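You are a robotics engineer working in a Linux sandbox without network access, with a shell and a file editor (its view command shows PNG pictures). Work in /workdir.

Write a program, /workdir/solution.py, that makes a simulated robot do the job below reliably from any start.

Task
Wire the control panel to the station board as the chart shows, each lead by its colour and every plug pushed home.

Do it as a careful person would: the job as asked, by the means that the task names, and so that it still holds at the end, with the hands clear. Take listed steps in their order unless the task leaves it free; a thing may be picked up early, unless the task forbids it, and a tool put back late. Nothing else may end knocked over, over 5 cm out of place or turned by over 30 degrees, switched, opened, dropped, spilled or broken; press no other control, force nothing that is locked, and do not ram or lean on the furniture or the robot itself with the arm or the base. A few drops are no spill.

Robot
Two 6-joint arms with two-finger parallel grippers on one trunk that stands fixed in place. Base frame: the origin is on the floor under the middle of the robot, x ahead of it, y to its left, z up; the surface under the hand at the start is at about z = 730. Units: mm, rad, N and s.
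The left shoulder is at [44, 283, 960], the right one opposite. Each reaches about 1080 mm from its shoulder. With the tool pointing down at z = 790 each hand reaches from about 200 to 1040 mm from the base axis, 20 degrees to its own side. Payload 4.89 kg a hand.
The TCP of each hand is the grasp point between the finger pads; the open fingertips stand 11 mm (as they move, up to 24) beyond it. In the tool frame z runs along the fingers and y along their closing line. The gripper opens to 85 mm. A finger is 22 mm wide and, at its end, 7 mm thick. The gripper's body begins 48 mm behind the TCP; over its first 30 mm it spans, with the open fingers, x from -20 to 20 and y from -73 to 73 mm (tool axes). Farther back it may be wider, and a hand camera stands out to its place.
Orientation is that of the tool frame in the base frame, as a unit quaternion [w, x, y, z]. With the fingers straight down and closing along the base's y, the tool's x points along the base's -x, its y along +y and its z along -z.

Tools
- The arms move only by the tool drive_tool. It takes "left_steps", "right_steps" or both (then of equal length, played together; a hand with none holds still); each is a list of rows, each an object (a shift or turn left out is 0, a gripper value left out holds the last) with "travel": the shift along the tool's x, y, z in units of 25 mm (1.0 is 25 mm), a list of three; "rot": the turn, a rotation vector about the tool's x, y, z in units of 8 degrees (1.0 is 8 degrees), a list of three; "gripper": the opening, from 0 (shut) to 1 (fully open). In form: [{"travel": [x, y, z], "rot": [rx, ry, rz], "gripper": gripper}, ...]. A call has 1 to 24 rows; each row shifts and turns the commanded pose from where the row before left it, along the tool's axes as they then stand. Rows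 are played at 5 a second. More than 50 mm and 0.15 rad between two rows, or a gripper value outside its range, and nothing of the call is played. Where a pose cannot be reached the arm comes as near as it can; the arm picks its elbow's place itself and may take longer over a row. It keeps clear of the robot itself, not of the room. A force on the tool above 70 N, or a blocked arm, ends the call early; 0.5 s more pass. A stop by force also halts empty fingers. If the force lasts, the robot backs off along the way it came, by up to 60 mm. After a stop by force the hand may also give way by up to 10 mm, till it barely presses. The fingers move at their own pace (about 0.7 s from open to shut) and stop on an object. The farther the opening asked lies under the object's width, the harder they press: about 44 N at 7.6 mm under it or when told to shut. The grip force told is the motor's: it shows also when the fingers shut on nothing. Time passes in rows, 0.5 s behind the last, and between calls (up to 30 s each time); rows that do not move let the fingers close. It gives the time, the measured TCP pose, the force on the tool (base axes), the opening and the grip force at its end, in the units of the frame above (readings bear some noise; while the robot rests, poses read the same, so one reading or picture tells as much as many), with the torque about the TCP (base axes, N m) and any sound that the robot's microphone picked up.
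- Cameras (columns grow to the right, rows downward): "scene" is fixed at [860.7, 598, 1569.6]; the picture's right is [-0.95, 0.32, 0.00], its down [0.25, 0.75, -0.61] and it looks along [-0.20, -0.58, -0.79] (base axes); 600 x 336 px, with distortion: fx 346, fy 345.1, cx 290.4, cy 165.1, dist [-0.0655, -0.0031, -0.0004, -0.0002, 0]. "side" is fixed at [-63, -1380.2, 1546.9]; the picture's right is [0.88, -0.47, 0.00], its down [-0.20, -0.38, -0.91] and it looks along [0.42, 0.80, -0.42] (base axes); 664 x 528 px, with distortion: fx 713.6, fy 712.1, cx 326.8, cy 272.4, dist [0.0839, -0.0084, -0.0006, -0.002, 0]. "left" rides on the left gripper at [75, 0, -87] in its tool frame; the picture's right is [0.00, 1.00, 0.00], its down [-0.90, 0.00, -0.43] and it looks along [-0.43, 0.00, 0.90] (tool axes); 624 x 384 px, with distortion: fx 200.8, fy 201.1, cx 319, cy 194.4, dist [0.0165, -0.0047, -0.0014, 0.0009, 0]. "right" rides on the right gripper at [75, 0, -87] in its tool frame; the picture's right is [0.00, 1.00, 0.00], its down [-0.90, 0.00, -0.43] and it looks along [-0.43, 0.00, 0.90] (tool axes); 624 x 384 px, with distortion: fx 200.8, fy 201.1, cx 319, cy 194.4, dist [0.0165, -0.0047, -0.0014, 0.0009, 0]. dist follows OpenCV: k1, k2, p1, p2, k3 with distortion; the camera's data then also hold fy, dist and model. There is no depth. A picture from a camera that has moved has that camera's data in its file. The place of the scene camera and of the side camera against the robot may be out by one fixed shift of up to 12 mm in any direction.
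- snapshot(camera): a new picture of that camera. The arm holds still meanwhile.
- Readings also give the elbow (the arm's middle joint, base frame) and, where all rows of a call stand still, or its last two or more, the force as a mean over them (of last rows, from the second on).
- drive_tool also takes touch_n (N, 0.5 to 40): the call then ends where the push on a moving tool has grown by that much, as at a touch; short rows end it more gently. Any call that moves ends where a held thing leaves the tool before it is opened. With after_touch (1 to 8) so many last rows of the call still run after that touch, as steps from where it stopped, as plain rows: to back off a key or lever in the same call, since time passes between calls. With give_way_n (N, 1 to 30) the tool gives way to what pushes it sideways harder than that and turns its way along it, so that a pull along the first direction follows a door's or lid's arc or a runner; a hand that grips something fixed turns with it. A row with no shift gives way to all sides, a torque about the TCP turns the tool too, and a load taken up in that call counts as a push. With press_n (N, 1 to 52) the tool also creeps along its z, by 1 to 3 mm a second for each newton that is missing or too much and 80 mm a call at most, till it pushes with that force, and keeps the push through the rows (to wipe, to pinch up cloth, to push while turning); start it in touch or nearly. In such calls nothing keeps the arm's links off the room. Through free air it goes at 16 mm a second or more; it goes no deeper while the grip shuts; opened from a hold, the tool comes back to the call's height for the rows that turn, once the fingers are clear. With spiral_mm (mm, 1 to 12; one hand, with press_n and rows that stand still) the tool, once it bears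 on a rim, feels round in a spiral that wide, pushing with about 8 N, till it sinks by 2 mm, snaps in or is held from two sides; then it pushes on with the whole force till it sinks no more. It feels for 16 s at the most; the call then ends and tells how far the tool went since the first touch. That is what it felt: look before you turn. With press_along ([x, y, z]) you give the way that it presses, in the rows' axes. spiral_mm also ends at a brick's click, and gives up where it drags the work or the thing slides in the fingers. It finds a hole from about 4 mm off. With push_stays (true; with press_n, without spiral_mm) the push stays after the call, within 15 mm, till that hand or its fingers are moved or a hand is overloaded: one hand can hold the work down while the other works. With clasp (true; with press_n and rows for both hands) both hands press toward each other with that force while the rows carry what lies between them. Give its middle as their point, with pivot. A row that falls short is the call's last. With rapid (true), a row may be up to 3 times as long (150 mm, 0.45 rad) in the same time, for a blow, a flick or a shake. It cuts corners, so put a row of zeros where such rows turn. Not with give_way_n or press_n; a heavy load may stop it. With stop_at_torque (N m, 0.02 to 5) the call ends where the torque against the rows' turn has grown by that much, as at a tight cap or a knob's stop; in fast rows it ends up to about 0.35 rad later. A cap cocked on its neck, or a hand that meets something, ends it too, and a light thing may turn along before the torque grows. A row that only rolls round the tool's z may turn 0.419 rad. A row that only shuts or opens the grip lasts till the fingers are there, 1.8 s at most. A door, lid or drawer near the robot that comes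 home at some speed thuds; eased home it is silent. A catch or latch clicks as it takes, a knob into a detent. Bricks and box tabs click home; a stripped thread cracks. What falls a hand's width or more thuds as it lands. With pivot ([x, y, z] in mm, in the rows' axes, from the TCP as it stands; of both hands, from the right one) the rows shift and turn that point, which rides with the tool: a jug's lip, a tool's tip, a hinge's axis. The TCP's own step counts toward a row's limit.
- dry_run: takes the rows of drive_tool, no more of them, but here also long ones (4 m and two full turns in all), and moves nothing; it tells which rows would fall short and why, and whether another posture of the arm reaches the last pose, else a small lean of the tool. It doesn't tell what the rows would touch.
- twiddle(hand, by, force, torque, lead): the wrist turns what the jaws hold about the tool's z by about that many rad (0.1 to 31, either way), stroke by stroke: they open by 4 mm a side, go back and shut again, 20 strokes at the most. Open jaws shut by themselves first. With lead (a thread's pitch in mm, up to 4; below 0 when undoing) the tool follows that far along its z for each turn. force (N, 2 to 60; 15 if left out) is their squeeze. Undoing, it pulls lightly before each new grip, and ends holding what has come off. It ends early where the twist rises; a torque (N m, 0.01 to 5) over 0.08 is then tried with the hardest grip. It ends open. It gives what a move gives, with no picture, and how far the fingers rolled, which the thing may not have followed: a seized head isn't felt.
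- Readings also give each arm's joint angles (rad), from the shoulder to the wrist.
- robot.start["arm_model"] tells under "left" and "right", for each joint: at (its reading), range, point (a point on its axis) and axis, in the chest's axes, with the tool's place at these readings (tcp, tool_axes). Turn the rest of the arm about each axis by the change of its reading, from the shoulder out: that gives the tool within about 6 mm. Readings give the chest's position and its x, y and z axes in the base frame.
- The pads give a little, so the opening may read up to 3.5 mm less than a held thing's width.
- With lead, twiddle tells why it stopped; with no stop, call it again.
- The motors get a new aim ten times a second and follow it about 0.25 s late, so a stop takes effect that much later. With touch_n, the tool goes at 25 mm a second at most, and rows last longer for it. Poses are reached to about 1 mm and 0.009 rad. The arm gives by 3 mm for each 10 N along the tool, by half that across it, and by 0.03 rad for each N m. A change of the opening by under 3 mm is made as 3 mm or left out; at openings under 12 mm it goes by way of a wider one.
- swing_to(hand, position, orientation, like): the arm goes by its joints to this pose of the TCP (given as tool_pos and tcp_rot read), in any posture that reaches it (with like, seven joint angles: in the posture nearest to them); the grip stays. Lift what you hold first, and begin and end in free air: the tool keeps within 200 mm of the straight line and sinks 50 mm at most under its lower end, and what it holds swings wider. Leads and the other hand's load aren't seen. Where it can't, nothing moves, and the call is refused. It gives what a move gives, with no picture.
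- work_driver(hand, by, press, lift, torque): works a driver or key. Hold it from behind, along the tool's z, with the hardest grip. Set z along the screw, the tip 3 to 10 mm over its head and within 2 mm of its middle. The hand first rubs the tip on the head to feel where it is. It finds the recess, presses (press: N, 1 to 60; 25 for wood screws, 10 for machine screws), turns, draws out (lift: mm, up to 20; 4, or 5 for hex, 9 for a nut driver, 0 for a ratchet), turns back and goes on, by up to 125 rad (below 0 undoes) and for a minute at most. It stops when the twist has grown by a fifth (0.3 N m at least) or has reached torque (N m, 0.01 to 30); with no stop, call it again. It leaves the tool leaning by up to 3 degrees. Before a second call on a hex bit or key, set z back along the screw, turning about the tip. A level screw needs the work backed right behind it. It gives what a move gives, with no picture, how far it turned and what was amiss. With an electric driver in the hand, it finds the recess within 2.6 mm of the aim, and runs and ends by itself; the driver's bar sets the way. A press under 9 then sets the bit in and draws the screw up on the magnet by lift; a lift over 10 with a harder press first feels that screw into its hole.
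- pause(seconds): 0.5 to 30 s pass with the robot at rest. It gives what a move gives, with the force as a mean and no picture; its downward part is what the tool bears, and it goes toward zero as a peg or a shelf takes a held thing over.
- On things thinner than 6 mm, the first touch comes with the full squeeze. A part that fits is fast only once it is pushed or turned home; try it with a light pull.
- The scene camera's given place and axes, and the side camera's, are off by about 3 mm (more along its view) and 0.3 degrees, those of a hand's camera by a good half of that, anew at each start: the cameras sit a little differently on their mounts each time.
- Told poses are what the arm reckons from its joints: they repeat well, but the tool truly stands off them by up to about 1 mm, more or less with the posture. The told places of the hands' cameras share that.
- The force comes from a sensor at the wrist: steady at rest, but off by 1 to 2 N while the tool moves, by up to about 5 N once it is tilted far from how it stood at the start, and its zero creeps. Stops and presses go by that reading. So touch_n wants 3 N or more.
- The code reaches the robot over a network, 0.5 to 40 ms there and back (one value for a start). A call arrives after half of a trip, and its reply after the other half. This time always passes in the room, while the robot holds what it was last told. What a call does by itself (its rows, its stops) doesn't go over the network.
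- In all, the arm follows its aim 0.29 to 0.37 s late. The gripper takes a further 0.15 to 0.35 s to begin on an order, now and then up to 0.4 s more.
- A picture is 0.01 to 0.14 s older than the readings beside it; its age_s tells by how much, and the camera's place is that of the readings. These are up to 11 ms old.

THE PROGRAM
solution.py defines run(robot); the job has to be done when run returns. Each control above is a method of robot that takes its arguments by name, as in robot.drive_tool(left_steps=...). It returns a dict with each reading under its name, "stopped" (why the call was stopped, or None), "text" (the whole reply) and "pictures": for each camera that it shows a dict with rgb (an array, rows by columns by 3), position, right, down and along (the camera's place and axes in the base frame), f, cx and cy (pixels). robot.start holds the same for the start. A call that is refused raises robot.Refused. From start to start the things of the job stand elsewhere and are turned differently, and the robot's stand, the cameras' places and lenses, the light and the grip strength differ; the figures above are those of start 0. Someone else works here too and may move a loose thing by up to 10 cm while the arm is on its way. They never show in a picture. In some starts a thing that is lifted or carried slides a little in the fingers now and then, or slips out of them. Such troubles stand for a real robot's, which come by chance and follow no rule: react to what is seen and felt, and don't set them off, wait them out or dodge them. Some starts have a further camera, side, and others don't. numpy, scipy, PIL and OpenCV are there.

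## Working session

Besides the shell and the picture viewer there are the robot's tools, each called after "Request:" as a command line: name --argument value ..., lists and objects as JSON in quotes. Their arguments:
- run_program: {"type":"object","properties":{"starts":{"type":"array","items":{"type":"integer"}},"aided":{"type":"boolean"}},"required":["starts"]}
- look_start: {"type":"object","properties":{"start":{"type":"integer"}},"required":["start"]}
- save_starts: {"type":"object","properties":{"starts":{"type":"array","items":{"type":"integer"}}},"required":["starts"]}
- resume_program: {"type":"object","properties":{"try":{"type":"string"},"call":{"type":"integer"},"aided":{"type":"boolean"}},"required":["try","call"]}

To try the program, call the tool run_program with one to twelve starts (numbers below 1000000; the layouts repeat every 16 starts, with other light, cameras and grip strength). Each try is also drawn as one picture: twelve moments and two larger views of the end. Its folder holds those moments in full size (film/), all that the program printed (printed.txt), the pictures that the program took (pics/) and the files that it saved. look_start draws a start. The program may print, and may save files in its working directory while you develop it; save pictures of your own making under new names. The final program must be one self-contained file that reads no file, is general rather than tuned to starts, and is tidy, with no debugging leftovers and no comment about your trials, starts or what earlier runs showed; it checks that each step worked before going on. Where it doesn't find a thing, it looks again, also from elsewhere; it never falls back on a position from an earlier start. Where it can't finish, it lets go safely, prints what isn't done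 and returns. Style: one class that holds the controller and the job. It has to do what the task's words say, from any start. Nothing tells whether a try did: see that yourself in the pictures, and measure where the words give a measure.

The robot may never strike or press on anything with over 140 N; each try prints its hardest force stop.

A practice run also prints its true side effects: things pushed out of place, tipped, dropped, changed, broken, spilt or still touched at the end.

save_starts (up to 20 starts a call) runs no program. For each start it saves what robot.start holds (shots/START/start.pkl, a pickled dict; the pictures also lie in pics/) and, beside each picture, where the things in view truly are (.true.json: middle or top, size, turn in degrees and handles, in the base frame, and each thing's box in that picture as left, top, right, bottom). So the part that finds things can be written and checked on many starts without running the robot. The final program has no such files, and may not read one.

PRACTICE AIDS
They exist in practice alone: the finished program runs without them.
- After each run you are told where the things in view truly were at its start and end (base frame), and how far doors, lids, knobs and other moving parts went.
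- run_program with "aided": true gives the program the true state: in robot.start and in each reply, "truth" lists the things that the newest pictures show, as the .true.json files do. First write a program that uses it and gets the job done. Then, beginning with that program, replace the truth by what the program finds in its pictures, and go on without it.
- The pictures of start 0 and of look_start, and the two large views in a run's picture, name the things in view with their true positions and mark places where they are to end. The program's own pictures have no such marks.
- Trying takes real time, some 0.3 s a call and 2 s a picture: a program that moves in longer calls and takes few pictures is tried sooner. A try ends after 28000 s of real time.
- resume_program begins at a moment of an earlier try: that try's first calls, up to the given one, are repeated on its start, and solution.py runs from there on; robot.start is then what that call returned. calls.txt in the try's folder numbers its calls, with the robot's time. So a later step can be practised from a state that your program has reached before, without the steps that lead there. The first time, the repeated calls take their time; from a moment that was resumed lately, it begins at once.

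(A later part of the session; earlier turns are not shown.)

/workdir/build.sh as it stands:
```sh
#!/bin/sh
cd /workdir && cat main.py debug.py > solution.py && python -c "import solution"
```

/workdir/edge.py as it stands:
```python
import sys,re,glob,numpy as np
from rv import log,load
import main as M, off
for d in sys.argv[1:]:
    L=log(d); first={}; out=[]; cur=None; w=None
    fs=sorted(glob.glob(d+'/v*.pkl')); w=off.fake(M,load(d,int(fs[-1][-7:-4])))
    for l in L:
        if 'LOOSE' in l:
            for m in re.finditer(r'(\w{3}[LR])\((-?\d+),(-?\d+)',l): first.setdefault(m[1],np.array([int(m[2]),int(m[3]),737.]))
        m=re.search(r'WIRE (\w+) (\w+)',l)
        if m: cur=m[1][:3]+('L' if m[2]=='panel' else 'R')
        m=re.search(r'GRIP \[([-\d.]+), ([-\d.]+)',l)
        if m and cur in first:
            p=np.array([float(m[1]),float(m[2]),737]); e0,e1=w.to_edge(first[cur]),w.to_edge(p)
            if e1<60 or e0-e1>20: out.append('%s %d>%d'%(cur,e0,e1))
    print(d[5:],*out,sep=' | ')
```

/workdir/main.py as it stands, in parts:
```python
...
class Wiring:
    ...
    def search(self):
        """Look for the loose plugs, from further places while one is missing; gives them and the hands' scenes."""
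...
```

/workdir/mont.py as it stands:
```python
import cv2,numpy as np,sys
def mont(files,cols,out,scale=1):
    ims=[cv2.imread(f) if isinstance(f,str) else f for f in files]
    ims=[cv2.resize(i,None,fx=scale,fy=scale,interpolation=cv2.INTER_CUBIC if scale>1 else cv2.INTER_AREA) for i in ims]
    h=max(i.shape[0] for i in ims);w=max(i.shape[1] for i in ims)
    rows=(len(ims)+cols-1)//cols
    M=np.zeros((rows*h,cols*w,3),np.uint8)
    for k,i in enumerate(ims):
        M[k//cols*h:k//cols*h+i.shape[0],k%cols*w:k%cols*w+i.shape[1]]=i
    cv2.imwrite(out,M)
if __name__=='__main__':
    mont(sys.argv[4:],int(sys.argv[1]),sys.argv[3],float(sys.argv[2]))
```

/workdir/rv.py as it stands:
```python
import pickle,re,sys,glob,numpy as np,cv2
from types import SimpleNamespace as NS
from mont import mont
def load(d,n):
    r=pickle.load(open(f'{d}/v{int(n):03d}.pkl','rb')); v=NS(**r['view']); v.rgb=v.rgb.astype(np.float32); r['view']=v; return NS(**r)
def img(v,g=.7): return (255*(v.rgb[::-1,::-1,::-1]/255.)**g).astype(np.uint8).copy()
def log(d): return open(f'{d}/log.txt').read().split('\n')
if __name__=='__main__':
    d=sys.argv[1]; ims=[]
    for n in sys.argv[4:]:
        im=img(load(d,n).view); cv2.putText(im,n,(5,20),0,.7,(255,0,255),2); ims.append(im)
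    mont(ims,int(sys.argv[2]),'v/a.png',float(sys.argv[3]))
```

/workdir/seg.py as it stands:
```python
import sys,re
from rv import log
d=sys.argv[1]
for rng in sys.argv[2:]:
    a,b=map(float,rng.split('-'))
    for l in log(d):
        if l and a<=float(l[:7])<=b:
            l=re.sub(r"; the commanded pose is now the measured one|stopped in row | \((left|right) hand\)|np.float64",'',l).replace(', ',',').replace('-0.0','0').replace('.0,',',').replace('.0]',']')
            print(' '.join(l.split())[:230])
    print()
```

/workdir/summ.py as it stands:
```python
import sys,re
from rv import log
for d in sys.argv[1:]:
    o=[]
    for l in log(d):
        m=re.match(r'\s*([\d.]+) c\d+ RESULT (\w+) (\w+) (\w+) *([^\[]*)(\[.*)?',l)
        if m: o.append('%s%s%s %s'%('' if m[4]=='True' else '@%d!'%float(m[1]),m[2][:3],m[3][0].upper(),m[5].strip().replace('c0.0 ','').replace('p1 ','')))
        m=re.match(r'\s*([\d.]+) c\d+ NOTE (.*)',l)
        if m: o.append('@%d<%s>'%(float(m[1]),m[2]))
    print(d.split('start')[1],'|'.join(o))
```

Request:
run_program --starts '[139,129,130,131,132,133,134,136,140,142,143,155]'

```text
start 139: the program ran to its end; ended at 636 s after 317 calls; force stops 0; side effects: none; picture: runs/025_start139/film.png
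truly, at the start (base frame, mm): red lead middle [643.0, -14.0, 737.0]; red plug middle [739.0, 268.0, 737.0], turned 159.0 degrees; red plug middle [609.0, -311.0, 737.0], turned -5.0 degrees; black lead middle [562.0, 142.0, 733.0]; black plug middle [609.0, 440.0, 737.0], turned -45.0 degrees; black plug middle [512.0, -155.0, 737.0], turned -136.0 degrees; blue lead middle [706.0, 119.0, 733.0]; blue plug middle [690.0, 420.0, 737.0], turned 152.0 degrees; blue plug middle [729.0, -180.0, 737.0], turned 159.0 degrees; green lead middle [655.0, 166.0, 733.0]; green plug middle [643.0, 466.0, 737.0], turned -42.0 degrees; green plug middle [668.0, -134.0, 737.0], turned -112.0 degrees; yellow lead middle [629.0, 59.0, 733.0]; yellow plug middle [675.0, 356.0, 737.0], turned -106.0 degrees; yellow plug middle [599.0, -241.0, 737.0], turned -5.0 degrees
truly, at the end (base frame, mm): red lead middle [619.0, 139.0, 742.0]; red plug middle [742.0, 344.0, 760.0], turned 91.0 degrees; red plug middle [742.0, -20.0, 760.0], turned 162.0 degrees; black lead middle [596.0, 155.0, 742.0]; black plug middle [742.0, 297.0, 760.0], turned -5.0 degrees; black plug middle [742.0, 35.0, 760.0], turned -127.0 degrees; blue lead middle [623.0, 66.0, 740.0]; blue plug middle [742.0, 250.0, 760.0], turned -35.0 degrees; blue plug middle [742.0, -129.0, 760.0], turned 21.0 degrees; green lead middle [645.0, 49.0, 741.0]; green plug middle [742.0, 203.0, 760.0], turned -149.0 degrees; green plug middle [742.0, -185.0, 759.0], turned 178.0 degrees; yellow lead middle [598.0, 69.0, 741.0]; yellow plug middle [742.0, 156.0, 760.0], turned 71.0 degrees; yellow plug middle [742.0, -75.0, 759.0], turned 169.0 degrees
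home 10 tries 14 t 636.0 sounds []

start 129: the program ran to its end; ended at 567 s after 275 calls; force stops 0; side effects: none; picture: runs/025_start129/film.png
truly, at the start (base frame, mm): red lead middle [606.0, 94.0, 733.0]; red plug middle [600.0, 395.0, 737.0], turned -60.0 degrees; red plug middle [609.0, -207.0, 737.0], turned -55.0 degrees; black lead middle [566.0, 191.0, 733.0]; black plug middle [551.0, 491.0, 737.0], turned -33.0 degrees; black plug middle [579.0, -110.0, 737.0], turned -125.0 degrees; blue lead middle [703.0, 120.0, 733.0]; blue plug middle [724.0, 410.0, 737.0], turned -57.0 degrees; blue plug middle [730.0, -172.0, 737.0], turned -28.0 degrees; green lead middle [544.0, 18.0, 733.0]; green plug middle [546.0, 319.0, 737.0], turned -36.0 degrees; green plug middle [540.0, -284.0, 737.0], turned -128.0 degrees; yellow lead middle [741.0, 189.0, 733.0]; yellow plug middle [748.0, 489.0, 737.0], turned -69.0 degrees; yellow plug middle [712.0, -109.0, 737.0], turned -105.0 degrees
truly, at the end (base frame, mm): red lead middle [625.0, 181.0, 740.0]; red plug middle [742.0, 394.0, 760.0], turned 72.0 degrees; red plug middle [742.0, 30.0, 760.0], turned -144.0 degrees; black lead middle [602.0, 188.0, 741.0]; black plug middle [742.0, 347.0, 760.0], turned 8.0 degrees; black plug middle [742.0, 85.0, 760.0], turned 128.0 degrees; blue lead middle [617.0, 120.0, 740.0]; blue plug middle [742.0, 300.0, 760.0], turned 23.0 degrees; blue plug middle [742.0, -80.0, 760.0], turned -136.0 degrees; green lead middle [618.0, 51.0, 741.0]; green plug middle [742.0, 253.0, 760.0], turned 15.0 degrees; green plug middle [742.0, -135.0, 760.0], turned -173.0 degrees; yellow lead middle [603.0, 129.0, 744.0]; yellow plug middle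 [742.0, 206.0, 760.0], turned -1.0 degrees; yellow plug middle [742.0, -25.0, 760.0], turned -174.0 degrees
home 10 tries 13 t 566.9 sounds []

start 130: the program ran to its end; ended at 503 s after 242 calls; force stops 0; side effects: none; picture: runs/025_start130/film.png
truly, at the start (base frame, mm): red lead middle [689.0, 172.0, 733.0]; red plug middle [672.0, 473.0, 737.0], turned -166.0 degrees; red plug middle [703.0, -128.0, 737.0], turned -17.0 degrees; black lead middle [622.0, 46.0, 733.0]; black plug middle [617.0, 347.0, 737.0], turned -35.0 degrees; black plug middle [625.0, -255.0, 737.0], turned -127.0 degrees; blue lead middle [805.0, 122.0, 733.0]; blue plug middle [806.0, 424.0, 737.0], turned -132.0 degrees; blue plug middle [802.0, -179.0, 737.0], turned -92.0 degrees; green lead middle [687.0, 103.0, 734.0]; green plug middle [757.0, 391.0, 737.0], turned 78.0 degrees; green plug middle [674.0, -197.0, 737.0], turned 97.0 degrees; yellow lead middle [738.0, 144.0, 733.0]; yellow plug middle [736.0, 445.0, 737.0], turned 84.0 degrees; yellow plug middle [737.0, -158.0, 737.0], turned 93.0 degrees
truly, at the end (base frame, mm): red lead middle [716.0, 200.0, 741.0]; red plug middle [842.0, 394.0, 760.0], turned -44.0 degrees; red plug middle [842.0, 30.0, 760.0], turned -53.0 degrees; black lead middle [695.0, 211.0, 742.0]; black plug middle [842.0, 347.0, 760.0], turned -27.0 degrees; black plug middle [842.0, 85.0, 760.0], turned -124.0 degrees; blue lead middle [717.0, 99.0, 739.0]; blue plug middle [842.0, 300.0, 760.0], turned 64.0 degrees; blue plug middle [842.0, -80.0, 760.0], turned 98.0 degrees; green lead middle [719.0, 74.0, 744.0]; green plug middle [842.0, 253.0, 760.0], turned 14.0 degrees; green plug middle [842.0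, -135.0, 760.0], turned 157.0 degrees; yellow lead middle [707.0, 92.0, 740.0]; yellow plug middle [842.0, 206.0, 760.0], turned -46.0 degrees; yellow plug middle [842.0, -25.0, 760.0], turned 150.0 degrees
home 10 tries 10 t 502.6 sounds []

start 131: the program ran to its end; ended at 534 s after 262 calls; force stops 0; side effects: none; picture: runs/025_start131/film.png
truly, at the start (base frame, mm): red lead middle [645.0, 223.0, 733.0]; red plug middle [631.0, 524.0, 737.0], turned -58.0 degrees; red plug middle [656.0, -78.0, 737.0], turned -53.0 degrees; black lead middle [558.0, 116.0, 733.0]; black plug middle [564.0, 417.0, 737.0], turned -37.0 degrees; black plug middle [551.0, -185.0, 737.0], turned -129.0 degrees; blue lead middle [758.0, 115.0, 733.0]; blue plug middle [755.0, 416.0, 737.0], turned -131.0 degrees; blue plug middle [759.0, -186.0, 737.0], turned -91.0 degrees; green lead middle [587.0, 181.0, 733.0]; green plug middle [585.0, 482.0, 737.0], turned -36.0 degrees; green plug middle [586.0, -120.0, 737.0], turned -127.0 degrees; yellow lead middle [712.0, 219.0, 733.0]; yellow plug middle [714.0, 520.0, 737.0], turned -38.0 degrees; yellow plug middle [707.0, -82.0, 737.0], turned -113.0 degrees
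truly, at the end (base frame, mm): red lead middle [675.0, 231.0, 741.0]; red plug middle [792.0, 444.0, 760.0], turned -24.0 degrees; red plug middle [792.0, 80.0, 760.0], turned -177.0 degrees; black lead middle [645.0, 264.0, 742.0]; black plug middle [792.0, 397.0, 760.0], turned 16.0 degrees; black plug middle [792.0, 135.0, 760.0], turned -7.0 degrees; blue lead middle [668.0, 171.0, 740.0]; blue plug middle [792.0, 350.0, 760.0], turned 78.0 degrees; blue plug middle [792.0, -30.0, 760.0], turned 96.0 degrees; green lead middle [666.0, 107.0, 743.0]; green plug middle [792.0, 303.0, 760.0], turned 29.0 degrees; green plug middle [792.0, -85.0, 760.0], turned 116.0 degrees; yellow lead middle [650.0, 175.0, 741.0]; yellow plug middle [792.0, 256.0, 760.0], turned -10.0 degrees; yellow plug middle [792.0, 25.0, 760.0], turned 171.0 degrees
home 10 tries 12 t 534.3 sounds []

start 132: the program ran to its end; ended at 528 s after 252 calls; force stops 0; side effects: none; picture: runs/025_start132/film.png
truly, at the start (base frame, mm): red lead middle [794.0, -79.0, 733.0]; red plug middle [822.0, 213.0, 737.0], turned -5.0 degrees; red plug middle [834.0, -375.0, 737.0], turned -38.0 degrees; black lead middle [667.0, 72.0, 733.0]; black plug middle [647.0, 373.0, 737.0], turned -32.0 degrees; black plug middle [686.0, -228.0, 737.0], turned -124.0 degrees; blue lead middle [850.0, 83.0, 733.0]; blue plug middle [849.0, 385.0, 737.0], turned -119.0 degrees; blue plug middle [849.0, -218.0, 737.0], turned -112.0 degrees; green lead middle [725.0, 9.0, 733.0]; green plug middle [735.0, 310.0, 737.0], turned -70.0 degrees; green plug middle [713.0, -292.0, 737.0], turned -157.0 degrees; yellow lead middle [808.0, -27.0, 733.0]; yellow plug middle [794.0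, 269.0, 737.0], turned -28.0 degrees; yellow plug middle [779.0, -325.0, 737.0], turned -177.0 degrees
truly, at the end (base frame, mm): red lead middle [769.0, 88.0, 741.0]; red plug middle [892.0, 294.0, 760.0], turned 47.0 degrees; red plug middle [892.0, -70.0, 760.0], turned 138.0 degrees; black lead middle [744.0, 110.0, 743.0]; black plug middle [892.0, 247.0, 760.0], turned 6.0 degrees; black plug middle [892.0, -15.0, 760.0], turned 172.0 degrees; blue lead middle [769.0, 21.0, 740.0]; blue plug middle [892.0, 200.0, 760.0], turned 87.0 degrees; blue plug middle [892.0, -180.0, 760.0], turned -144.0 degrees; green lead middle [767.0, -32.0, 742.0]; green plug middle [892.0, 153.0, 760.0], turned 25.0 degrees; green plug middle [892.0, -235.0, 760.0], turned -140.0 degrees; yellow lead middle [750.0, -33.0, 742.0]; yellow plug middle [892.0, 106.0, 760.0], turned 17.0 degrees; yellow plug middle [892.0, -125.0, 760.0], turned 155.0 degrees
home 10 tries 11 t 527.5 sounds []

start 133: the program ran to its end; ended at 530 s after 253 calls; force stops 0; side effects: none; picture: runs/025_start133/film.png
truly, at the start (base frame, mm): red lead middle [619.0, 164.0, 733.0]; red plug middle [630.0, 465.0, 737.0], turned -63.0 degrees; red plug middle [606.0, -137.0, 737.0], turned -58.0 degrees; black lead middle [505.0, 113.0, 733.0]; black plug middle [504.0, 414.0, 737.0], turned -36.0 degrees; black plug middle [503.0, -188.0, 737.0], turned -127.0 degrees; blue lead middle [729.0, 199.0, 733.0]; blue plug middle [750.0, 499.0, 737.0], turned -136.0 degrees; blue plug middle [705.0, -102.0, 737.0], turned -96.0 degrees; green lead middle [558.0, 49.0, 733.0]; green plug middle [578.0, 349.0, 737.0], turned -40.0 degrees; green plug middle [536.0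, -252.0, 737.0], turned -131.0 degrees; yellow lead middle [672.0, 24.0, 733.0]; yellow plug middle [646.0, 324.0, 737.0], turned -32.0 degrees; yellow plug middle [696.0, -276.0, 737.0], turned -108.0 degrees
truly, at the end (base frame, mm): red lead middle [617.0, 191.0, 741.0]; red plug middle [742.0, 394.0, 760.0], turned 4.0 degrees; red plug middle [742.0, 30.0, 760.0], turned -176.0 degrees; black lead middle [594.0, 215.0, 742.0]; black plug middle [742.0, 347.0, 760.0], turned -28.0 degrees; black plug middle [742.0, 85.0, 760.0], turned -123.0 degrees; blue lead middle [618.0, 116.0, 739.0]; blue plug middle [742.0, 300.0, 760.0], turned 24.0 degrees; blue plug middle [742.0, -80.0, 760.0], turned 99.0 degrees; green lead middle [619.0, 53.0, 742.0]; green plug middle [742.0, 253.0, 760.0], turned -3.0 degrees; green plug middle [742.0, -135.0, 760.0], turned -135.0 degrees; yellow lead middle [619.0, 82.0, 744.0]; yellow plug middle [742.0, 206.0, 760.0], turned -11.0 degrees; yellow plug middle [742.0, -25.0, 760.0], turned 174.0 degrees
home 10 tries 11 t 529.5 sounds []

start 134: the program ran to its end; ended at 607 s after 288 calls; force stops 0; side effects: none; picture: runs/025_start134/film.png
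truly, at the start (base frame, mm): red lead middle [710.0, 94.0, 733.0]; red plug middle [759.0, 391.0, 737.0], turned -73.0 degrees; red plug middle [662.0, -203.0, 737.0], turned -69.0 degrees; black lead middle [621.0, 264.0, 733.0]; black plug middle [661.0, 563.0, 737.0], turned -119.0 degrees; black plug middle [569.0, -32.0, 737.0], turned -105.0 degrees; blue lead middle [726.0, 189.0, 734.0]; blue plug middle [678.0, 483.0, 737.0], turned -158.0 degrees; blue plug middle [751.0, -103.0, 737.0], turned -35.0 degrees; green lead middle [576.0, 138.0, 733.0]; green plug middle [547.0, 438.0, 737.0], turned 14.0 degrees; green plug middle [602.0, -162.0, 737.0], turned -105.0 degrees; yellow lead middle [689.0, 160.0, 733.0]; yellow plug middle [703.0, 457.0, 737.0], turned -49.0 degrees; yellow plug middle [662.0, -139.0, 737.0], turned -118.0 degrees
truly, at the end (base frame, mm): red lead middle [676.0, 228.0, 740.0]; red plug middle [792.0, 444.0, 760.0], turned 23.0 degrees; red plug middle [792.0, 80.0, 760.0], turned 159.0 degrees; black lead middle [650.0, 241.0, 741.0]; black plug middle [792.0, 397.0, 760.0], turned 39.0 degrees; black plug middle [792.0, 135.0, 760.0], turned 52.0 degrees; blue lead middle [705.0, 167.0, 743.0]; blue plug middle [791.0, 350.0, 759.0], turned -25.0 degrees; blue plug middle [792.0, -30.0, 760.0], turned 169.0 degrees; green lead middle [669.0, 126.0, 745.0]; green plug middle [792.0, 303.0, 760.0], turned 58.0 degrees; green plug middle [792.0, -85.0, 760.0], turned -112.0 degrees; yellow lead middle [660.0, 152.0, 743.0]; yellow plug middle [792.0, 256.0, 760.0], turned 15.0 degrees; yellow plug middle [792.0, 25.0, 760.0], turned -178.0 degrees
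home 10 tries 14 t 607.2 sounds []

start 136: the program ran to its end; ended at 531 s after 251 calls; force stops 0; side effects: none; picture: runs/025_start136/film.png
truly, at the start (base frame, mm): red lead middle [725.0, -10.0, 733.0]; red plug middle [659.0, 281.0, 737.0], turned -17.0 degrees; red plug middle [775.0, -307.0, 737.0], turned -86.0 degrees; black lead middle [587.0, 142.0, 733.0]; black plug middle [590.0, 444.0, 737.0], turned -12.0 degrees; black plug middle [576.0, -159.0, 737.0], turned 86.0 degrees; blue lead middle [768.0, 85.0, 733.0]; blue plug middle [763.0, 386.0, 737.0], turned -122.0 degrees; blue plug middle [769.0, -217.0, 737.0], turned -105.0 degrees; green lead middle [603.0, 2.0, 733.0]; green plug middle [625.0, 302.0, 737.0], turned -30.0 degrees; green plug middle [577.0, -298.0, 737.0], turned -163.0 degrees; yellow lead middle [681.0, 93.0, 733.0]; yellow plug middle [680.0, 388.0, 737.0], turned -11.0 degrees; yellow plug middle [718.0, -201.0, 737.0], turned -142.0 degrees
truly, at the end (base frame, mm): red lead middle [667.0, 143.0, 741.0]; red plug middle [792.0, 344.0, 760.0], turned -59.0 degrees; red plug middle [792.0, -20.0, 760.0], turned 160.0 degrees; black lead middle [645.0, 161.0, 743.0]; black plug middle [792.0, 297.0, 760.0], turned -15.0 degrees; black plug middle [792.0, 35.0, 760.0], turned -133.0 degrees; blue lead middle [667.0, 64.0, 740.0]; blue plug middle [792.0, 250.0, 760.0], turned 81.0 degrees; blue plug middle [792.0, -130.0, 760.0], turned -130.0 degrees; green lead middle [667.0, 4.0, 741.0]; green plug middle [792.0, 203.0, 760.0], turned -17.0 degrees; green plug middle [792.0, -185.0, 759.0], turned 178.0 degrees; yellow lead middle [644.0, 49.0, 742.0]; yellow plug middle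 [792.0, 156.0, 760.0], turned 8.0 degrees; yellow plug middle [792.0, -75.0, 760.0], turned 175.0 degrees
home 10 tries 11 t 531.1 sounds []

start 140: the program ran to its end; ended at 526 s after 250 calls; force stops 0; side effects: none; picture: runs/025_start140/film.png
truly, at the start (base frame, mm): red lead middle [666.0, -75.0, 733.0]; red plug middle [693.0, 225.0, 737.0], turned 57.0 degrees; red plug middle [635.0, -375.0, 737.0], turned 7.0 degrees; black lead middle [630.0, 67.0, 733.0]; black plug middle [614.0, 368.0, 737.0], turned -38.0 degrees; black plug middle [643.0, -234.0, 737.0], turned -99.0 degrees; blue lead middle [737.0, -24.0, 734.0]; blue plug middle [801.0, 265.0, 737.0], turned -102.0 degrees; blue plug middle [706.0, -318.0, 737.0], turned -157.0 degrees; green lead middle [702.0, 108.0, 733.0]; green plug middle [715.0, 409.0, 737.0], turned -32.0 degrees; green plug middle [685.0, -193.0, 737.0], turned -140.0 degrees; yellow lead middle [767.0, 37.0, 733.0]; yellow plug middle [792.0, 334.0, 737.0], turned -15.0 degrees; yellow plug middle [732.0, -259.0, 737.0], turned -135.0 degrees
truly, at the end (base frame, mm): red lead middle [724.0, 84.0, 740.0]; red plug middle [842.0, 294.0, 759.0], turned -14.0 degrees; red plug middle [842.0, -70.0, 760.0], turned 71.0 degrees; black lead middle [695.0, 112.0, 741.0]; black plug middle [842.0, 247.0, 760.0], turned 11.0 degrees; black plug middle [842.0, -15.0, 760.0], turned 124.0 degrees; blue lead middle [737.0, -27.0, 742.0]; blue plug middle [842.0, 200.0, 760.0], turned 90.0 degrees; blue plug middle [842.0, -180.0, 760.0], turned 90.0 degrees; green lead middle [718.0, -32.0, 744.0]; green plug middle [842.0, 153.0, 760.0], turned 152.0 degrees; green plug middle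 [842.0, -235.0, 760.0], turned 103.0 degrees; yellow lead middle [742.0, 18.0, 741.0]; yellow plug middle [842.0, 106.0, 760.0], turned 69.0 degrees; yellow plug middle [842.0, -125.0, 760.0], turned -179.0 degrees
home 10 tries 11 t 526.0 sounds []

start 142: the program ran to its end; ended at 530 s after 263 calls; force stops 0; side effects: none; picture: runs/025_start142/film.png
truly, at the start (base frame, mm): red lead middle [660.0, 5.0, 733.0]; red plug middle [657.0, 306.0, 737.0], turned -48.0 degrees; red plug middle [660.0, -296.0, 737.0], turned -62.0 degrees; black lead middle [597.0, 127.0, 733.0]; black plug middle [633.0, 420.0, 737.0], turned -85.0 degrees; black plug middle [552.0, -167.0, 737.0], turned -149.0 degrees; blue lead middle [758.0, 33.0, 733.0]; blue plug middle [767.0, 334.0, 737.0], turned -133.0 degrees; blue plug middle [746.0, -268.0, 737.0], turned -94.0 degrees; green lead middle [595.0, 35.0, 734.0]; green plug middle [591.0, 333.0, 737.0], turned -139.0 degrees; green plug middle [568.0, -262.0, 737.0], turned -24.0 degrees; yellow lead middle [707.0, 113.0, 733.0]; yellow plug middle [730.0, 413.0, 737.0], turned -36.0 degrees; yellow plug middle [681.0, -187.0, 737.0], turned -125.0 degrees
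truly, at the end (base frame, mm): red lead middle [668.0, 141.0, 739.0]; red plug middle [792.0, 344.0, 760.0], turned -14.0 degrees; red plug middle [792.0, -20.0, 760.0], turned -134.0 degrees; black lead middle [645.0, 161.0, 743.0]; black plug middle [792.0, 297.0, 760.0], turned 35.0 degrees; black plug middle [792.0, 35.0, 760.0], turned -153.0 degrees; blue lead middle [667.0, 72.0, 740.0]; blue plug middle [792.0, 250.0, 759.0], turned 23.0 degrees; blue plug middle [792.0, -130.0, 760.0], turned 159.0 degrees; green lead middle [666.0, 9.0, 743.0]; green plug middle [792.0, 203.0, 760.0], turned -28.0 degrees; green plug middle [792.0, -185.0, 759.0], turned 179.0 degrees; yellow lead middle [660.0, 85.0, 741.0]; yellow plug middle [792.0, 156.0, 760.0], turned -52.0 degrees; yellow plug middle [792.0, -75.0, 760.0], turned 179.0 degrees
home 10 tries 11 t 530.3 sounds []

start 143: the program ran to its end; ended at 524 s after 256 calls; force stops 0; side effects: none; picture: runs/025_start143/film.png
truly, at the start (base frame, mm): red lead middle [597.0, 101.0, 733.0]; red plug middle [595.0, 402.0, 737.0], turned -49.0 degrees; red plug middle [598.0, -200.0, 737.0], turned -60.0 degrees; black lead middle [507.0, 87.0, 733.0]; black plug middle [496.0, 388.0, 737.0], turned -34.0 degrees; black plug middle [516.0, -214.0, 737.0], turned -125.0 degrees; blue lead middle [644.0, 18.0, 733.0]; blue plug middle [680.0, 310.0, 737.0], turned -158.0 degrees; blue plug middle [611.0, -276.0, 737.0], turned -127.0 degrees; green lead middle [569.0, -15.0, 733.0]; green plug middle [579.0, 286.0, 737.0], turned -33.0 degrees; green plug middle [557.0, -316.0, 737.0], turned -137.0 degrees; yellow lead middle [661.0, 31.0, 733.0]; yellow plug middle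 [627.0, 329.0, 737.0], turned -39.0 degrees; yellow plug middle [689.0, -268.0, 737.0], turned -128.0 degrees
truly, at the end (base frame, mm): red lead middle [618.0, 140.0, 740.0]; red plug middle [742.0, 344.0, 760.0], turned 27.0 degrees; red plug middle [742.0, -20.0, 759.0], turned 162.0 degrees; black lead middle [599.0, 141.0, 742.0]; black plug middle [742.0, 297.0, 760.0], turned -15.0 degrees; black plug middle [742.0, 35.0, 760.0], turned -179.0 degrees; blue lead middle [620.0, 46.0, 742.0]; blue plug middle [742.0, 250.0, 760.0], turned -3.0 degrees; blue plug middle [742.0, -130.0, 760.0], turned 56.0 degrees; green lead middle [617.0, 18.0, 742.0]; green plug middle [742.0, 203.0, 760.0], turned 2.0 degrees; green plug middle [742.0, -185.0, 760.0], turned -158.0 degrees; yellow lead middle [604.0, 57.0, 746.0]; yellow plug middle [742.0, 156.0, 760.0], turned 43.0 degrees; yellow plug middle [742.0, -75.0, 760.0], turned 174.0 degrees
home 10 tries 11 t 524.4 sounds []

start 155: the program ran to its end; ended at 596 s after 284 calls; force stops 0; side effects: none; picture: runs/025_start155/film.png
truly, at the start (base frame, mm): red lead middle [643.0, -14.0, 737.0]; red plug middle [739.0, 268.0, 737.0], turned 159.0 degrees; red plug middle [609.0, -311.0, 737.0], turned -5.0 degrees; black lead middle [562.0, 142.0, 733.0]; black plug middle [609.0, 440.0, 737.0], turned -45.0 degrees; black plug middle [512.0, -155.0, 737.0], turned -136.0 degrees; blue lead middle [706.0, 119.0, 733.0]; blue plug middle [690.0, 420.0, 737.0], turned 152.0 degrees; blue plug middle [729.0, -180.0, 737.0], turned 159.0 degrees; green lead middle [655.0, 166.0, 733.0]; green plug middle [643.0, 466.0, 737.0], turned -42.0 degrees; green plug middle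 [668.0, -134.0, 737.0], turned -112.0 degrees; yellow lead middle [629.0, 59.0, 733.0]; yellow plug middle [675.0, 356.0, 737.0], turned -106.0 degrees; yellow plug middle [599.0, -241.0, 737.0], turned -5.0 degrees
truly, at the end (base frame, mm): red lead middle [623.0, 138.0, 743.0]; red plug middle [742.0, 344.0, 760.0], turned 90.0 degrees; red plug middle [742.0, -20.0, 760.0], turned 90.0 degrees; black lead middle [595.0, 165.0, 742.0]; black plug middle [742.0, 297.0, 760.0], turned 16.0 degrees; black plug middle [742.0, 35.0, 760.0], turned -165.0 degrees; blue lead middle [624.0, 70.0, 739.0]; blue plug middle [742.0, 250.0, 760.0], turned 66.0 degrees; blue plug middle [742.0, -130.0, 760.0], turned 170.0 degrees; green lead middle [634.0, 39.0, 741.0]; green plug middle [742.0, 203.0, 760.0], turned 10.0 degrees; green plug middle [742.0, -185.0, 760.0], turned -114.0 degrees; yellow lead middle [594.0, 40.0, 741.0]; yellow plug middle [742.0, 156.0, 760.0], turned 39.0 degrees; yellow plug middle [742.0, -75.0, 759.0], turned -176.0 degrees
home 10 tries 14 t 596.2 sounds []
```

```bash
cd /workdir && cp main.py main_v6.py; python summ.py runs/025_* | sed -E 's/(^|\|| )[a-z]{3}[PB] (c0\.[0-9] )?(p[2-4] )?f[0-2]?[0-9](\||$)/\1./g; s/[a-z]{3}[PB] (c0\.[0-9] )?f[0-2]?[0-9](\||$)/./g'; python edge.py runs/024_* runs/025_* | cut -c1-160
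```

```text
129 @83!bluP c3.2 slide(-38,10)|@102!bluB nogrip slide(-38,10)|.@169!yelB c1.7 slide(-38,10)|.....greP c0.5 p2 f10|...
130 ..........
131 ......@331!greP nogrip noplan|@353!blaP nogrip slide(15,57)|....
132 .......@388!greB c5.8 slide(25,0)|...
133 bluB c1.1 f16|@124!bluP nogrip slide(-57,15)|.....redB c0.5 p2 f21|...
134 @89!yelP c2.3 slide(25,0)|.@152!redP c0.9 SNAG12 SLIP takeX(w0)|.yelB c0.5 p2 f12|..@337<search 3 5/5>|@362!redP c1.2 SNAG16|@385!redP nogrip slide(-42,42)|.....
136 .@135!bluB c1.7 slide(-28,-28)|...bluP c1.5 f17|.....
139 @86!redP nogrip slide(-51,-30)|@104!bluB nogrip slide(-40,0)|@124!bluB nogrip slide(-60,0)|.redP c0.5 p3 f15|.@289!redB nogrip draw|...bluB p2 f10|@466<search 3 3/3>|.@511<search 3 2/2>|.@559<search 3 1/1>|@607!greB c0.5 p2 f36X sticks|@629<press green board True  f15>
140 .yelB c0.5 p2 f12|.redP c0.5 p2 f13|@251!redB nogrip noplan|......
142 @83!bluP c1.6 slide(-25,0)|bluP c2.0 p7 f23|.........
143 ...@217!bluB nogrip draw|.......
155 @85!redP nogrip slide(-51,-30)|@104!bluB c3.5 slide(-40,0)|...@256!redB nogrip draw|@272!yelB nogrip slide(-25,0)|.....redB c1.3 p3 f13|.
024_start128 | redR 217>181 | blaL 27>25 | blaR 54>53
024_start135 | blaL 28>26 | blaR 24>23
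024_start137 | blaL 32>33 | blaR 39>41
024_start138 | blaL 27>29 | blaR 39>39
024_start139 | greL 33>32 | blaL 57>58 | blaR 39>51
024_start141 | redL 34>34 | blaR 89>56
025_start129 | yelL 56>50 | blaL 53>48
025_start130 | blaL 51>53
025_start131 | greL 66>55 | blaL 45>40 | blaL 45>52 | blaR 29>31 | greL 66>57
025_start132 | redR 45>43 | blaL 33>34
025_start133 | yelR 50>48 | blaL 28>28 | blaR 30>27
025_start134 | redL 215>186 | greL 30>35 | blaL 39>38
025_start136 | bluR 161>136 | blaL 52>53 | blaR 56>53
025_start139 | greL 32>33 | blaL 58>58 | blaR 39>50
025_start140 | greL 41>41 | blaL 51>53
025_start142 | greR 43>45 | blaR 30>28
025_start143 | blaL 16>19 | blaR 41>39
025_start155 | greL 30>28 | blaL 57>52 | blaR 42>46
```

```bash
cd /workdir && python seg.py runs/025_start134 138-158 338-363 | cut -c1-190; python seg.py runs/025_start139 562-630 | cut -c1-170
```

```text
138.9 c70 l 8 [] [696.2,440.7,960.1] [0,0,0] F [-0.4,-0.2,-0.4] w 85.2
138.9 c71 look 15 left
138.9 c72 look 16 right
138.9 c72 LOOSE 9/9 redL(757,386,80,0.01) redR(661,-202,-100,0.02) blaL(657,560,76,0.02) blaR(569,-33,-103,0.10) bluL(675,480,87,0.01) bluR(749,-105,-68,0.05) greR(600,-162,-85,0.02) greL(54
138.9 c72 WIRE red panel
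143.9 c73 l 13 [] [760,396.2,818] [80,0,0] F [-0.3,0.1,0.1] w 30.4
143.9 c74 look 17 left
143.9 c74 GRIP [760.5,390.6,736.9] 81.6 0.0 (0.88,[757.6,387,758.3],[81.6,-6,0],25,[-4,0,20.8])
145.8 c75 l 2 [] [757.5,387.3,818.2] [82,-6,0] F [-0.4,0,0.1] w 25.2
149.1 c76 l 13 ['touch_n'] [758,387.2,758.7] [82,-6,0] F [-0.1,0.1,-0.1] w 25.2
150.6 c77 l 1 [] [757.9,387.2,758.7] [82,-6,0] F [-0.7,-0.4,0.1] w 14.4
152.1 c78 l 11 ['touch_n'] [752.3,387.4,783] [82,-6,0] F [-0.3,0,-0.3] w 0.0 ['6: the held thing left the tool']
152.1 c78 RESULT red panel False c0.9 SNAG12 SLIP takeX(w0)
153.2 c79 l 2 [] [751.8,387.7,817.8] [82,-6,0] F [0.2,0.2,-0.6] w 0.0
156.5 c80 l 13 [] [695.6,440.8,959.6] [0,0,0] F [0.2,0.1,-0.1] w 85.2
156.5 c81 look 18 left
156.5 c82 look 19 right
156.5 c82 LOOSE 9/9 redR(661,-202,-100,0.02) redL(753,388,83,0.01) blaL(658,560,76,0.01) blaR(569,-33,-103,0.09) bluL(676,480,87,0.01) bluR(749,-104,-68,0.06) greR(600,-162,-85,0.02) greL(54
156.5 c82 WIRE blue board

340.7 c169 l 12 [] [747.6,341.4,817.8] [75,0,0] F [-0.5,-0.2,0.2] w 30.0
340.7 c170 look 33 left
340.7 c170 GRIP [748,336,736.9] 76.7 0.01 (1.25,[746,327.2,759.4],[76.7,0,0],30,[-9,0,22.5])
342.3 c171 l 2 [] [746,327.8,817.6] [77,0,0] F [-0.4,0.5,-0.4] w 30.0
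345.6 c172 l 13 ['touch_n'] [746.1,327.6,759.1] [77,0,0] F [0,0.5,0.4] w 30.0
347.1 c173 l 1 [] [746.1,327.6,759.1] [77,0,0] F [-0.1,0.1,0.1] w 13.9
349.9 c174 l 11 ['touch_n'] [736.1,328.1,803.5] [77,0,0] F [-0.1,0.3,-1.3] w 13.9
356.5 c175 l 20 ['touch_n'] [745,400.9,798.8] [0,0,0] F [0.4,-7.4,-4.3] w 13.9 ["16: the force on the tool changed by as much as was asked; the commanded pose now lies on the row's line,as f
362.8 c176 l 16 ['touch_n'] [746.4,329.4,805.3] [77,0,1] F [-0.1,0.6,-0.1] w 13.9
362.8 c176 RESULT red panel False c1.2 SNAG16

562.6 c283 r 13 [] [667.6,-106.7,817.7] [-82,0,0] F [1.5,0,0.9] w 30.0
562.6 c284 look 53 right
562.6 c284 GRIP [666.3,-87,736.7] -81.9 0.17 (0.5,[665.8,-83.1,759.2],[-81.9,0,0],30,[-4,0,22.5])
563.9 c285 r 2 [] [666.2,-83.2,817.5] [-82,0,0] F [1.7,-1,0.4] w 30.0
567.2 c286 r 13 ['touch_n'] [666.2,-83.4,760.4] [-82,0,0] F [3.4,-0.2,3.7] w 30.5
572.8 c287 r 1 [] [666.4,-83.5,759.9] [-82,0,0] F [1.5,-0.5,2.2] w 14.3
575.6 c288 r 11 ['touch_n'] [658.4,-84.4,802.5] [-82,0,0] F [8.9,-2.5,-3.1] w 14.3
584.8 c289 r 21 ['touch_n'] [713.1,-184.5,782.2] [0,0,0] F [0.9,-0.1,0.8] w 14.0
590.6 c291 r 34 ['touch_n'] [729,-184.5,781.8] [0,0,0] F [0.8,0.7,0.5] w 14.0 ["24: the force on the tool changed by as much as was asked; the commanded pose now lies on 
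592.0 c292 r 4 [] [729.2,-184.4,782.1] [0,0,-1] F [-16,-0.7,4.3] w 14.0
593.3 c293 r 3 [] [724.7,-184.7,779.8] [0,0,0] F [1.3,-0.2,1] w 14.0
594.9 c294 r 5 [] [731.8,-184.6,778.2] [0,0,-1] F [-6,-0.7,1.9] w 14.0
594.9 c294 HOLE True pokes 2
596.1 c295 r 3 [] [732.3,-184.6,778.4] [0,0,-1] F [-14.2,-1.6,5.1] w 14.0
597.3 c296 r 3 [] [733.3,-184.7,778.7] [0,0,-1] F [-20.8,-1.5,6.2] w 14.0
598.5 c297 r 3 [] [734,-184.7,778.9] [0,0,-1] F [-24.5,-2.2,6] w 14.0
599.8 c298 r 3 [] [735,-184.5,779.1] [0,0,-2] F [-30,-1.8,8.2] w 14.0
601.0 c299 r 3 [] [737.4,-184.5,779.4] [0,0,-2] F [-30.8,-4.4,8.4] w 14.0
602.2 c300 r 3 [] [737.8,-184.5,779.5] [0,0,-2] F [-36,-4.9,9.4] w 14.0
603.2 c301 r 2 [] [737.4,-184.6,779.5] [0,0,-1] F [-1.6,-1.1,1.8] w 14.0
603.2 c301 PUSH False
604.2 c302 r 2 [] [737.4,-184.5,779.5] [0,0,-1] F [-2.4,-6.6,2.2] w 14.0
605.3 c303 r 2 [] [737.3,-184.7,779.5] [0,0,-1] F [-1.2,6,0.8] w 14.0
606.3 c304 r 2 [] [737.3,-184.7,779.5] [0,0,-1] F [-2.1,-1,1.3] w 14.0
607.5 c305 r 1 [] [737.9,-184.4,779.5] [0,0,0] F [1.4,-0.5,0.8] w 26.0
607.5 c305 RESULT green board False c0.5 p2 f36X sticks
608.5 c306 r 2 [] [738.2,-184.3,817.4] [0,0,0] F [1.4,0.2,-0.1] w 26.0
610.4 c307 r 6 [] [647.8,-211.5,959.8] [0,0,0] F [1.5,-0.7,1] w 84.8
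612.0 c308 r 5 [] [703,-184.3,817.5] [0,0,0] F [0.9,0,0.7] w 26.3
614.4 c309 r 9 ['touch_n'] [703.1,-184,779.4] [0,0,0] F [1.4,-0.9,1] w 26.3
615.8 c310 r 1 [] [703.1,-184,779.4] [0,0,0] F [1.1,-0.6,1] w 9.2
618.6 c311 r 14 ['touch_n'] [715.1,-183.8,779.2] [0,0,0] F [0,-0.5,1] w 9.2 ["11: the force on the tool changed by as much as was asked; the commanded pose now lies on th
619.9 c312 r 3 [] [715.3,-183.8,779.3] [0,0,0] F [-5.2,-0.5,2.4] w 9.2
621.1 c313 r 3 [] [715.6,-183.8,779.3] [0,0,-1] F [-15.4,-1.6,4.3] w 9.2
622.3 c314 r 3 [] [716.8,-183.6,779.3] [0,0,-1] F [-17.7,-2.9,5.5] w 9.2 ['heard: snap']
623.5 c315 r 3 [] [717.2,-183.9,779.5] [0,0,-1] F [-24.3,-3.5,7.1] w 9.2
624.5 c316 r 2 [] [716.7,-183.8,779.5] [0,0,0] F [-2.5,-1.2,1.2] w 9.2
624.5 c316 PUSH True
625.5 c317 r 2 [] [713.5,-183.8,779.2] [0,0,0] F [1.1,-0.8,0.5] w 9.2
626.8 c318 r 1 [] [713.5,-183.8,779.3] [0,0,0] F [1.5,-0.9,0.8] w 26.0
627.8 c319 r 2 [] [713.8,-183.8,817.3] [0,0,0] F [1.1,-0.1,0.6] w 26.0
629.4 c320 r 5 [] [648.2,-211.6,959.9] [0,0,0] F [1.2,-0.1,0.3] w 85.1
629.4 c320 NOTE press green board True f15
```

```bash
cd /workdir && cat > rolled.py <<'E'
import sys,re,ast
from rv import log
for d in sys.argv[1:]:
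    L=log(d)
    for i,l in enumerate(L):
        m=re.search(r'GRIP (\[.*?\]) (\S+) (\S+) (\(.*\))',l)
        if not m: continue
        g=ast.literal_eval(m[4])
        if abs(g[2][1])<1: continue
        seg=[]
        for k in L[i+1:]:
            if 'RESULT' in k: break
            seg.append(k)
        if 'slide' in k or 'draw' in k: continue
        w=[float(re.search(r' w ([\d.]+)',s)[1]) for s in seg if ' w ' in s][2:5]
        print(d[5:],'roll',g[2][1],'lean',g[2][2],'op',g[3],'held',g[4],'w',w,k.split('RESULT')[1][:60])
E
python rolled.py runs/02[2345]_* ; grep -l "left the tool" runs/0*/log.txt
```

```text
022_start102 roll -12.0 lean 0.0 op 30 held [-4.0, -0.0, 22.8] w [14.4, 14.4, 14.4]  red panel True  c1.5 p1 f17 [1.1, 1.0, 0.1]
022_start103 roll -6.0 lean 0.0 op 30 held [-4.0, -0.0, 21.1] w [14.4, 14.4, 14.4]  blue panel True  c0.4 p1 f16 [-2.2, 2.7, 0.3]
022_start109 roll -6.0 lean 0.0 op 30 held [-4.0, -0.0, 21.1] w [14.4, 14.4, 14.4]  blue panel True  c0.4 p1 f20 [3.6, -0.7, 0.5]
022_start109 roll 6.0 lean 0.0 op 30 held [-4.0, 0.0, 21.1] w [14.4, 14.1, 14.4]  blue board True  c0.4 p1 f7 [-2.5, -1.4, 0.9]
022_start96 roll 6.0 lean 0.0 op 25 held [-4.0, 0.0, 20.8] w [14.4, 14.4, 14.4]  blue board True  c1.4 p2 f13 [-2.7, -1.4, -0.3]
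023_start119 roll -6.0 lean 0.0 op 30 held [-4.0, -0.0, 21.1] w [14.5, 14.5, 13.9]  blue panel True  c0.4 p1 f15 [-2.8, 0.7, 1.7]
023_start122 roll -12.0 lean 0.0 op 30 held [-4.0, -0.0, 22.8] w [14.4, 14.4, 14.4]  yellow panel True  c1.5 p1 f17 [-0.8, 1.3, 1.2]
023_start123 roll 12.0 lean 0.0 op 21 held [-4.0, 0.0, 21.8] w [14.8, 14.8, 14.8]  red panel True  c1.7 p3 f18 [-1.7, 1.8, 3.0]
023_start125 roll -6.0 lean 0.0 op 30 held [-4.0, -0.0, 21.1] w [14.4, 14.4, 14.4]  blue panel True  c0.4 p3 f17 [-2.2, 1.8, 3.3]
023_start125 roll 6.0 lean 0.0 op 30 held [-4.0, 0.0, 21.1] w [14.4, 14.4, 14.4]  blue board True  c0.4 p1 f9 [-1.8, -0.9, 1.6]
024_start135 roll 6.0 lean 0.0 op 25 held [-4.0, 0.0, 20.8] w [14.4, 14.4, 14.4]  yellow board True  c1.0 p1 f10 [-0.2, 0.4, 1.1]
024_start138 roll -6.0 lean 0.0 op 21 held [-4.0, -0.0, 20.6] w [14.4, 14.4, 14.4]  yellow panel True  c1.5 p1 f15 [-1.1, 1.1, 0.1]
024_start141 roll 6.0 lean 0.0 op 30 held [-4.0, 0.0, 21.1] w [14.5, 0.0, 0.0]  blue board False  c0.4 SNAG12 SLIP takeX(w0) 
025_start130 roll -6.0 lean 0.0 op 30 held [-4.0, -0.0, 21.1] w [14.4, 14.4, 14.4]  blue panel True  c0.4 p1 f17 [-2.2, -0.6, 1.2]
025_start130 roll 6.0 lean 0.0 op 30 held [-4.0, 0.0, 21.1] w [14.4, 14.4, 14.4]  blue board True  c0.4 p1 f18 [-1.0, -1.2, -0.5]
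025_start131 roll -6.0 lean 0.0 op 30 held [-4.0, -0.0, 21.1] w [14.4, 14.4, 14.4]  blue panel True  c0.4 p3 f9 [-0.3, -3.8, 1.7]
025_start131 roll 6.0 lean 0.0 op 30 held [-4.0, 0.0, 21.1] w [14.4, 14.4, 14.4]  blue board True  c0.4 p1 f8 [-0.3, -0.3, 0.7]
025_start132 roll -6.0 lean 0.0 op 30 held [-4.0, -0.0, 21.1] w [14.5, 14.5, 14.5]  blue panel True  c0.4 p1 f20 [-1.1, 1.5, 2.5]
025_start133 roll 6.0 lean 0.0 op 21 held [-4.0, 0.0, 20.6] w [14.4, 14.4, 14.4]  blue board True  c1.1 p1 f16 [-1.0, 1.8, 1.8]
025_start134 roll -6.0 lean 0.0 op 25 held [-4.0, -0.0, 20.8] w [14.4, 0.0]  red panel False  c0.9 SNAG12 SLIP takeX(w0) 
025_start136 roll -12.0 lean 0.0 op 30 held [-4.0, -0.0, 22.8] w [14.4, 14.4, 14.4]  blue panel True  c1.5 p1 f17 [-1.4, -0.9, 1.6]
025_start142 roll -12.0 lean 0.0 op 21 held [-4.0, -0.0, 21.8] w [14.7, 14.7, 14.3]  blue panel True  c2.0 p7 f23 [-1.9, 0.0, 2.1]
runs/009_start32/log.txt
runs/009_start35/log.txt
runs/011_start33/log.txt
runs/012_start38/log.txt
runs/012_start40/log.txt
runs/012_start43/log.txt
runs/017_start73/log.txt
runs/021_start91/log.txt
runs/022_start107/log.txt
runs/024_start141/log.txt
runs/025_start134/log.txt
```

```bash
cd /workdir && for d in runs/011_start33 runs/012_start38 runs/012_start40 runs/012_start43 runs/022_start107; do echo $d; grep -B2 "left the tool" $d/log.txt | cut -c1-170 | sed 's/, /,/g'; done; cp main.py solution.py; ./build.sh; echo "Wiring.trouble='drop'" >> solution.py
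```

```text
runs/011_start33
  56.9 c37    r 13 ['touch_n'] [708.1,-105.2,759.4] [-102.0,12.0,-0.0] F [-1.1,0.7,0.8] w 24.8 
  58.1 c38    r 1 [] [708.1,-105.3,759.5] [-102.0,12.0,-0.0] F [-1.1,0.4,0.9] w 14.3 
  60.0 c39    r 10 ['touch_n'] [707.6,-105.5,795.4] [-102.0,12.0,-0.0] F [-0.8,0.1,0.0] w 0.0 ['stopped in row 8 (right hand): the held thing left the tool; the com
runs/012_start38
 125.2 c75    r 5 [] [720.6,-107.1,817.2] [-89.0,-22.0,3.0] F [-0.5,-0.3,-0.6] w 25.0 
 128.4 c76    r 13 ['touch_n'] [720.1,-106.9,761.7] [-89.0,-22.0,3.0] F [-0.2,-0.4,-0.2] w 25.0 
 130.1 c77    r 1 [] [721.0,-106.8,765.9] [-89.0,-22.0,3.0] F [-0.1,-0.5,0.6] w 0.0 ['stopped in row 1 (right hand): the held thing left the tool; the commanded pos
--
 178.4 c106    r 5 [] [720.9,-104.5,817.0] [-86.0,-22.0,3.0] F [-0.7,-0.6,-0.6] w 25.0 
 181.7 c107    r 13 ['touch_n'] [720.2,-105.0,760.8] [-86.0,-22.0,3.0] F [-0.1,-0.8,-0.2] w 25.0 
 183.3 c108    r 1 [] [722.5,-104.6,767.0] [-85.0,-22.0,2.0] F [-0.3,-0.5,-0.4] w 0.0 ['stopped in row 1 (right hand): the held thing left the tool; the commanded p
runs/012_start40
  52.1 c32    r 3 [] [762.9,-210.8,818.0] [-90.0,12.0,-0.0] F [-0.3,-0.6,0.1] w 25.2 
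  55.2 c33    r 12 ['touch_n'] [763.6,-210.7,763.1] [-90.0,12.0,-0.0] F [-0.3,-0.3,0.6] w 25.2 
  56.6 c34    r 1 [] [763.7,-210.5,767.3] [-90.0,12.0,-0.0] F [-0.4,-0.3,1.9] w 0.0 ['stopped in row 1 (right hand): the held thing left the tool; the commanded pos
runs/012_start43
  85.7 c53    l 5 [] [728.2,263.7,818.0] [68.0,-22.0,-0.0] F [-0.4,1.2,0.3] w 20.8 
  89.0 c54    l 13 ['touch_n'] [728.0,263.8,761.1] [68.0,-22.0,-0.0] F [-1.0,0.6,0.7] w 20.8 
  90.7 c55    l 1 [] [727.2,264.1,766.3] [68.0,-22.0,-0.0] F [-1.1,0.8,1.9] w 0.0 ['stopped in row 1 (left hand): the held thing left the tool; the commanded pose i
--
 107.7 c65    l 13 ['touch_n'] [728.2,265.7,760.6] [64.0,-22.0,-0.0] F [-1.0,0.1,0.5] w 20.8 
 109.0 c66    l 1 [] [728.1,265.7,760.8] [64.0,-22.0,-0.0] F [-0.9,0.4,1.6] w 14.5 
 110.8 c67    l 10 ['touch_n'] [727.8,265.6,795.0] [64.0,-22.0,-0.0] F [-1.2,0.6,0.5] w 0.0 ['stopped in row 8 (left hand): the held thing left the tool; the comman
--
 360.4 c219    l 5 [] [728.9,288.3,819.0] [53.0,-22.0,-0.0] F [-0.5,0.2,0.4] w 20.8 
 363.7 c220    l 13 ['touch_n'] [729.3,289.2,761.2] [53.0,-22.0,-0.0] F [-1.0,-0.2,0.5] w 20.8 
 365.4 c221    l 1 [] [728.0,289.5,766.3] [53.0,-22.0,-0.0] F [-2.3,-0.8,3.1] w 0.0 ['stopped in row 1 (left hand): the held thing left the tool; the commanded pose
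--
 445.0 c272    r 5 [] [721.2,-206.9,818.5] [-97.0,22.0,0.0] F [-1.4,-0.5,-1.3] w 21.2 
 448.3 c273    r 13 ['touch_n'] [720.8,-207.2,761.4] [-97.0,22.0,0.0] F [-1.7,0.0,-0.5] w 21.2 
 450.0 c274    r 1 [] [719.8,-206.7,765.0] [-97.0,22.0,-0.0] F [-1.9,-0.4,0.7] w 0.0 ['stopped in row 1 (right hand): the held thing left the tool; the commanded po
runs/022_start107
 102.1 c58    r 13 ['touch_n'] [599.5,-241.5,759.0] [-95.0,0.0,-0.0] F [0.0,0.7,0.6] w 29.5 
 103.8 c59    r 1 [] [599.3,-241.6,759.2] [-95.0,0.0,-0.0] F [-18.0,3.3,2.0] w 13.7 
 104.5 c60    r 10 ['touch_n'] [599.4,-241.5,762.2] [-95.0,0.0,0.0] F [-0.4,0.5,-0.3] w 13.7 ['stopped in row 1 (right hand): the held thing left the tool; the comm
```

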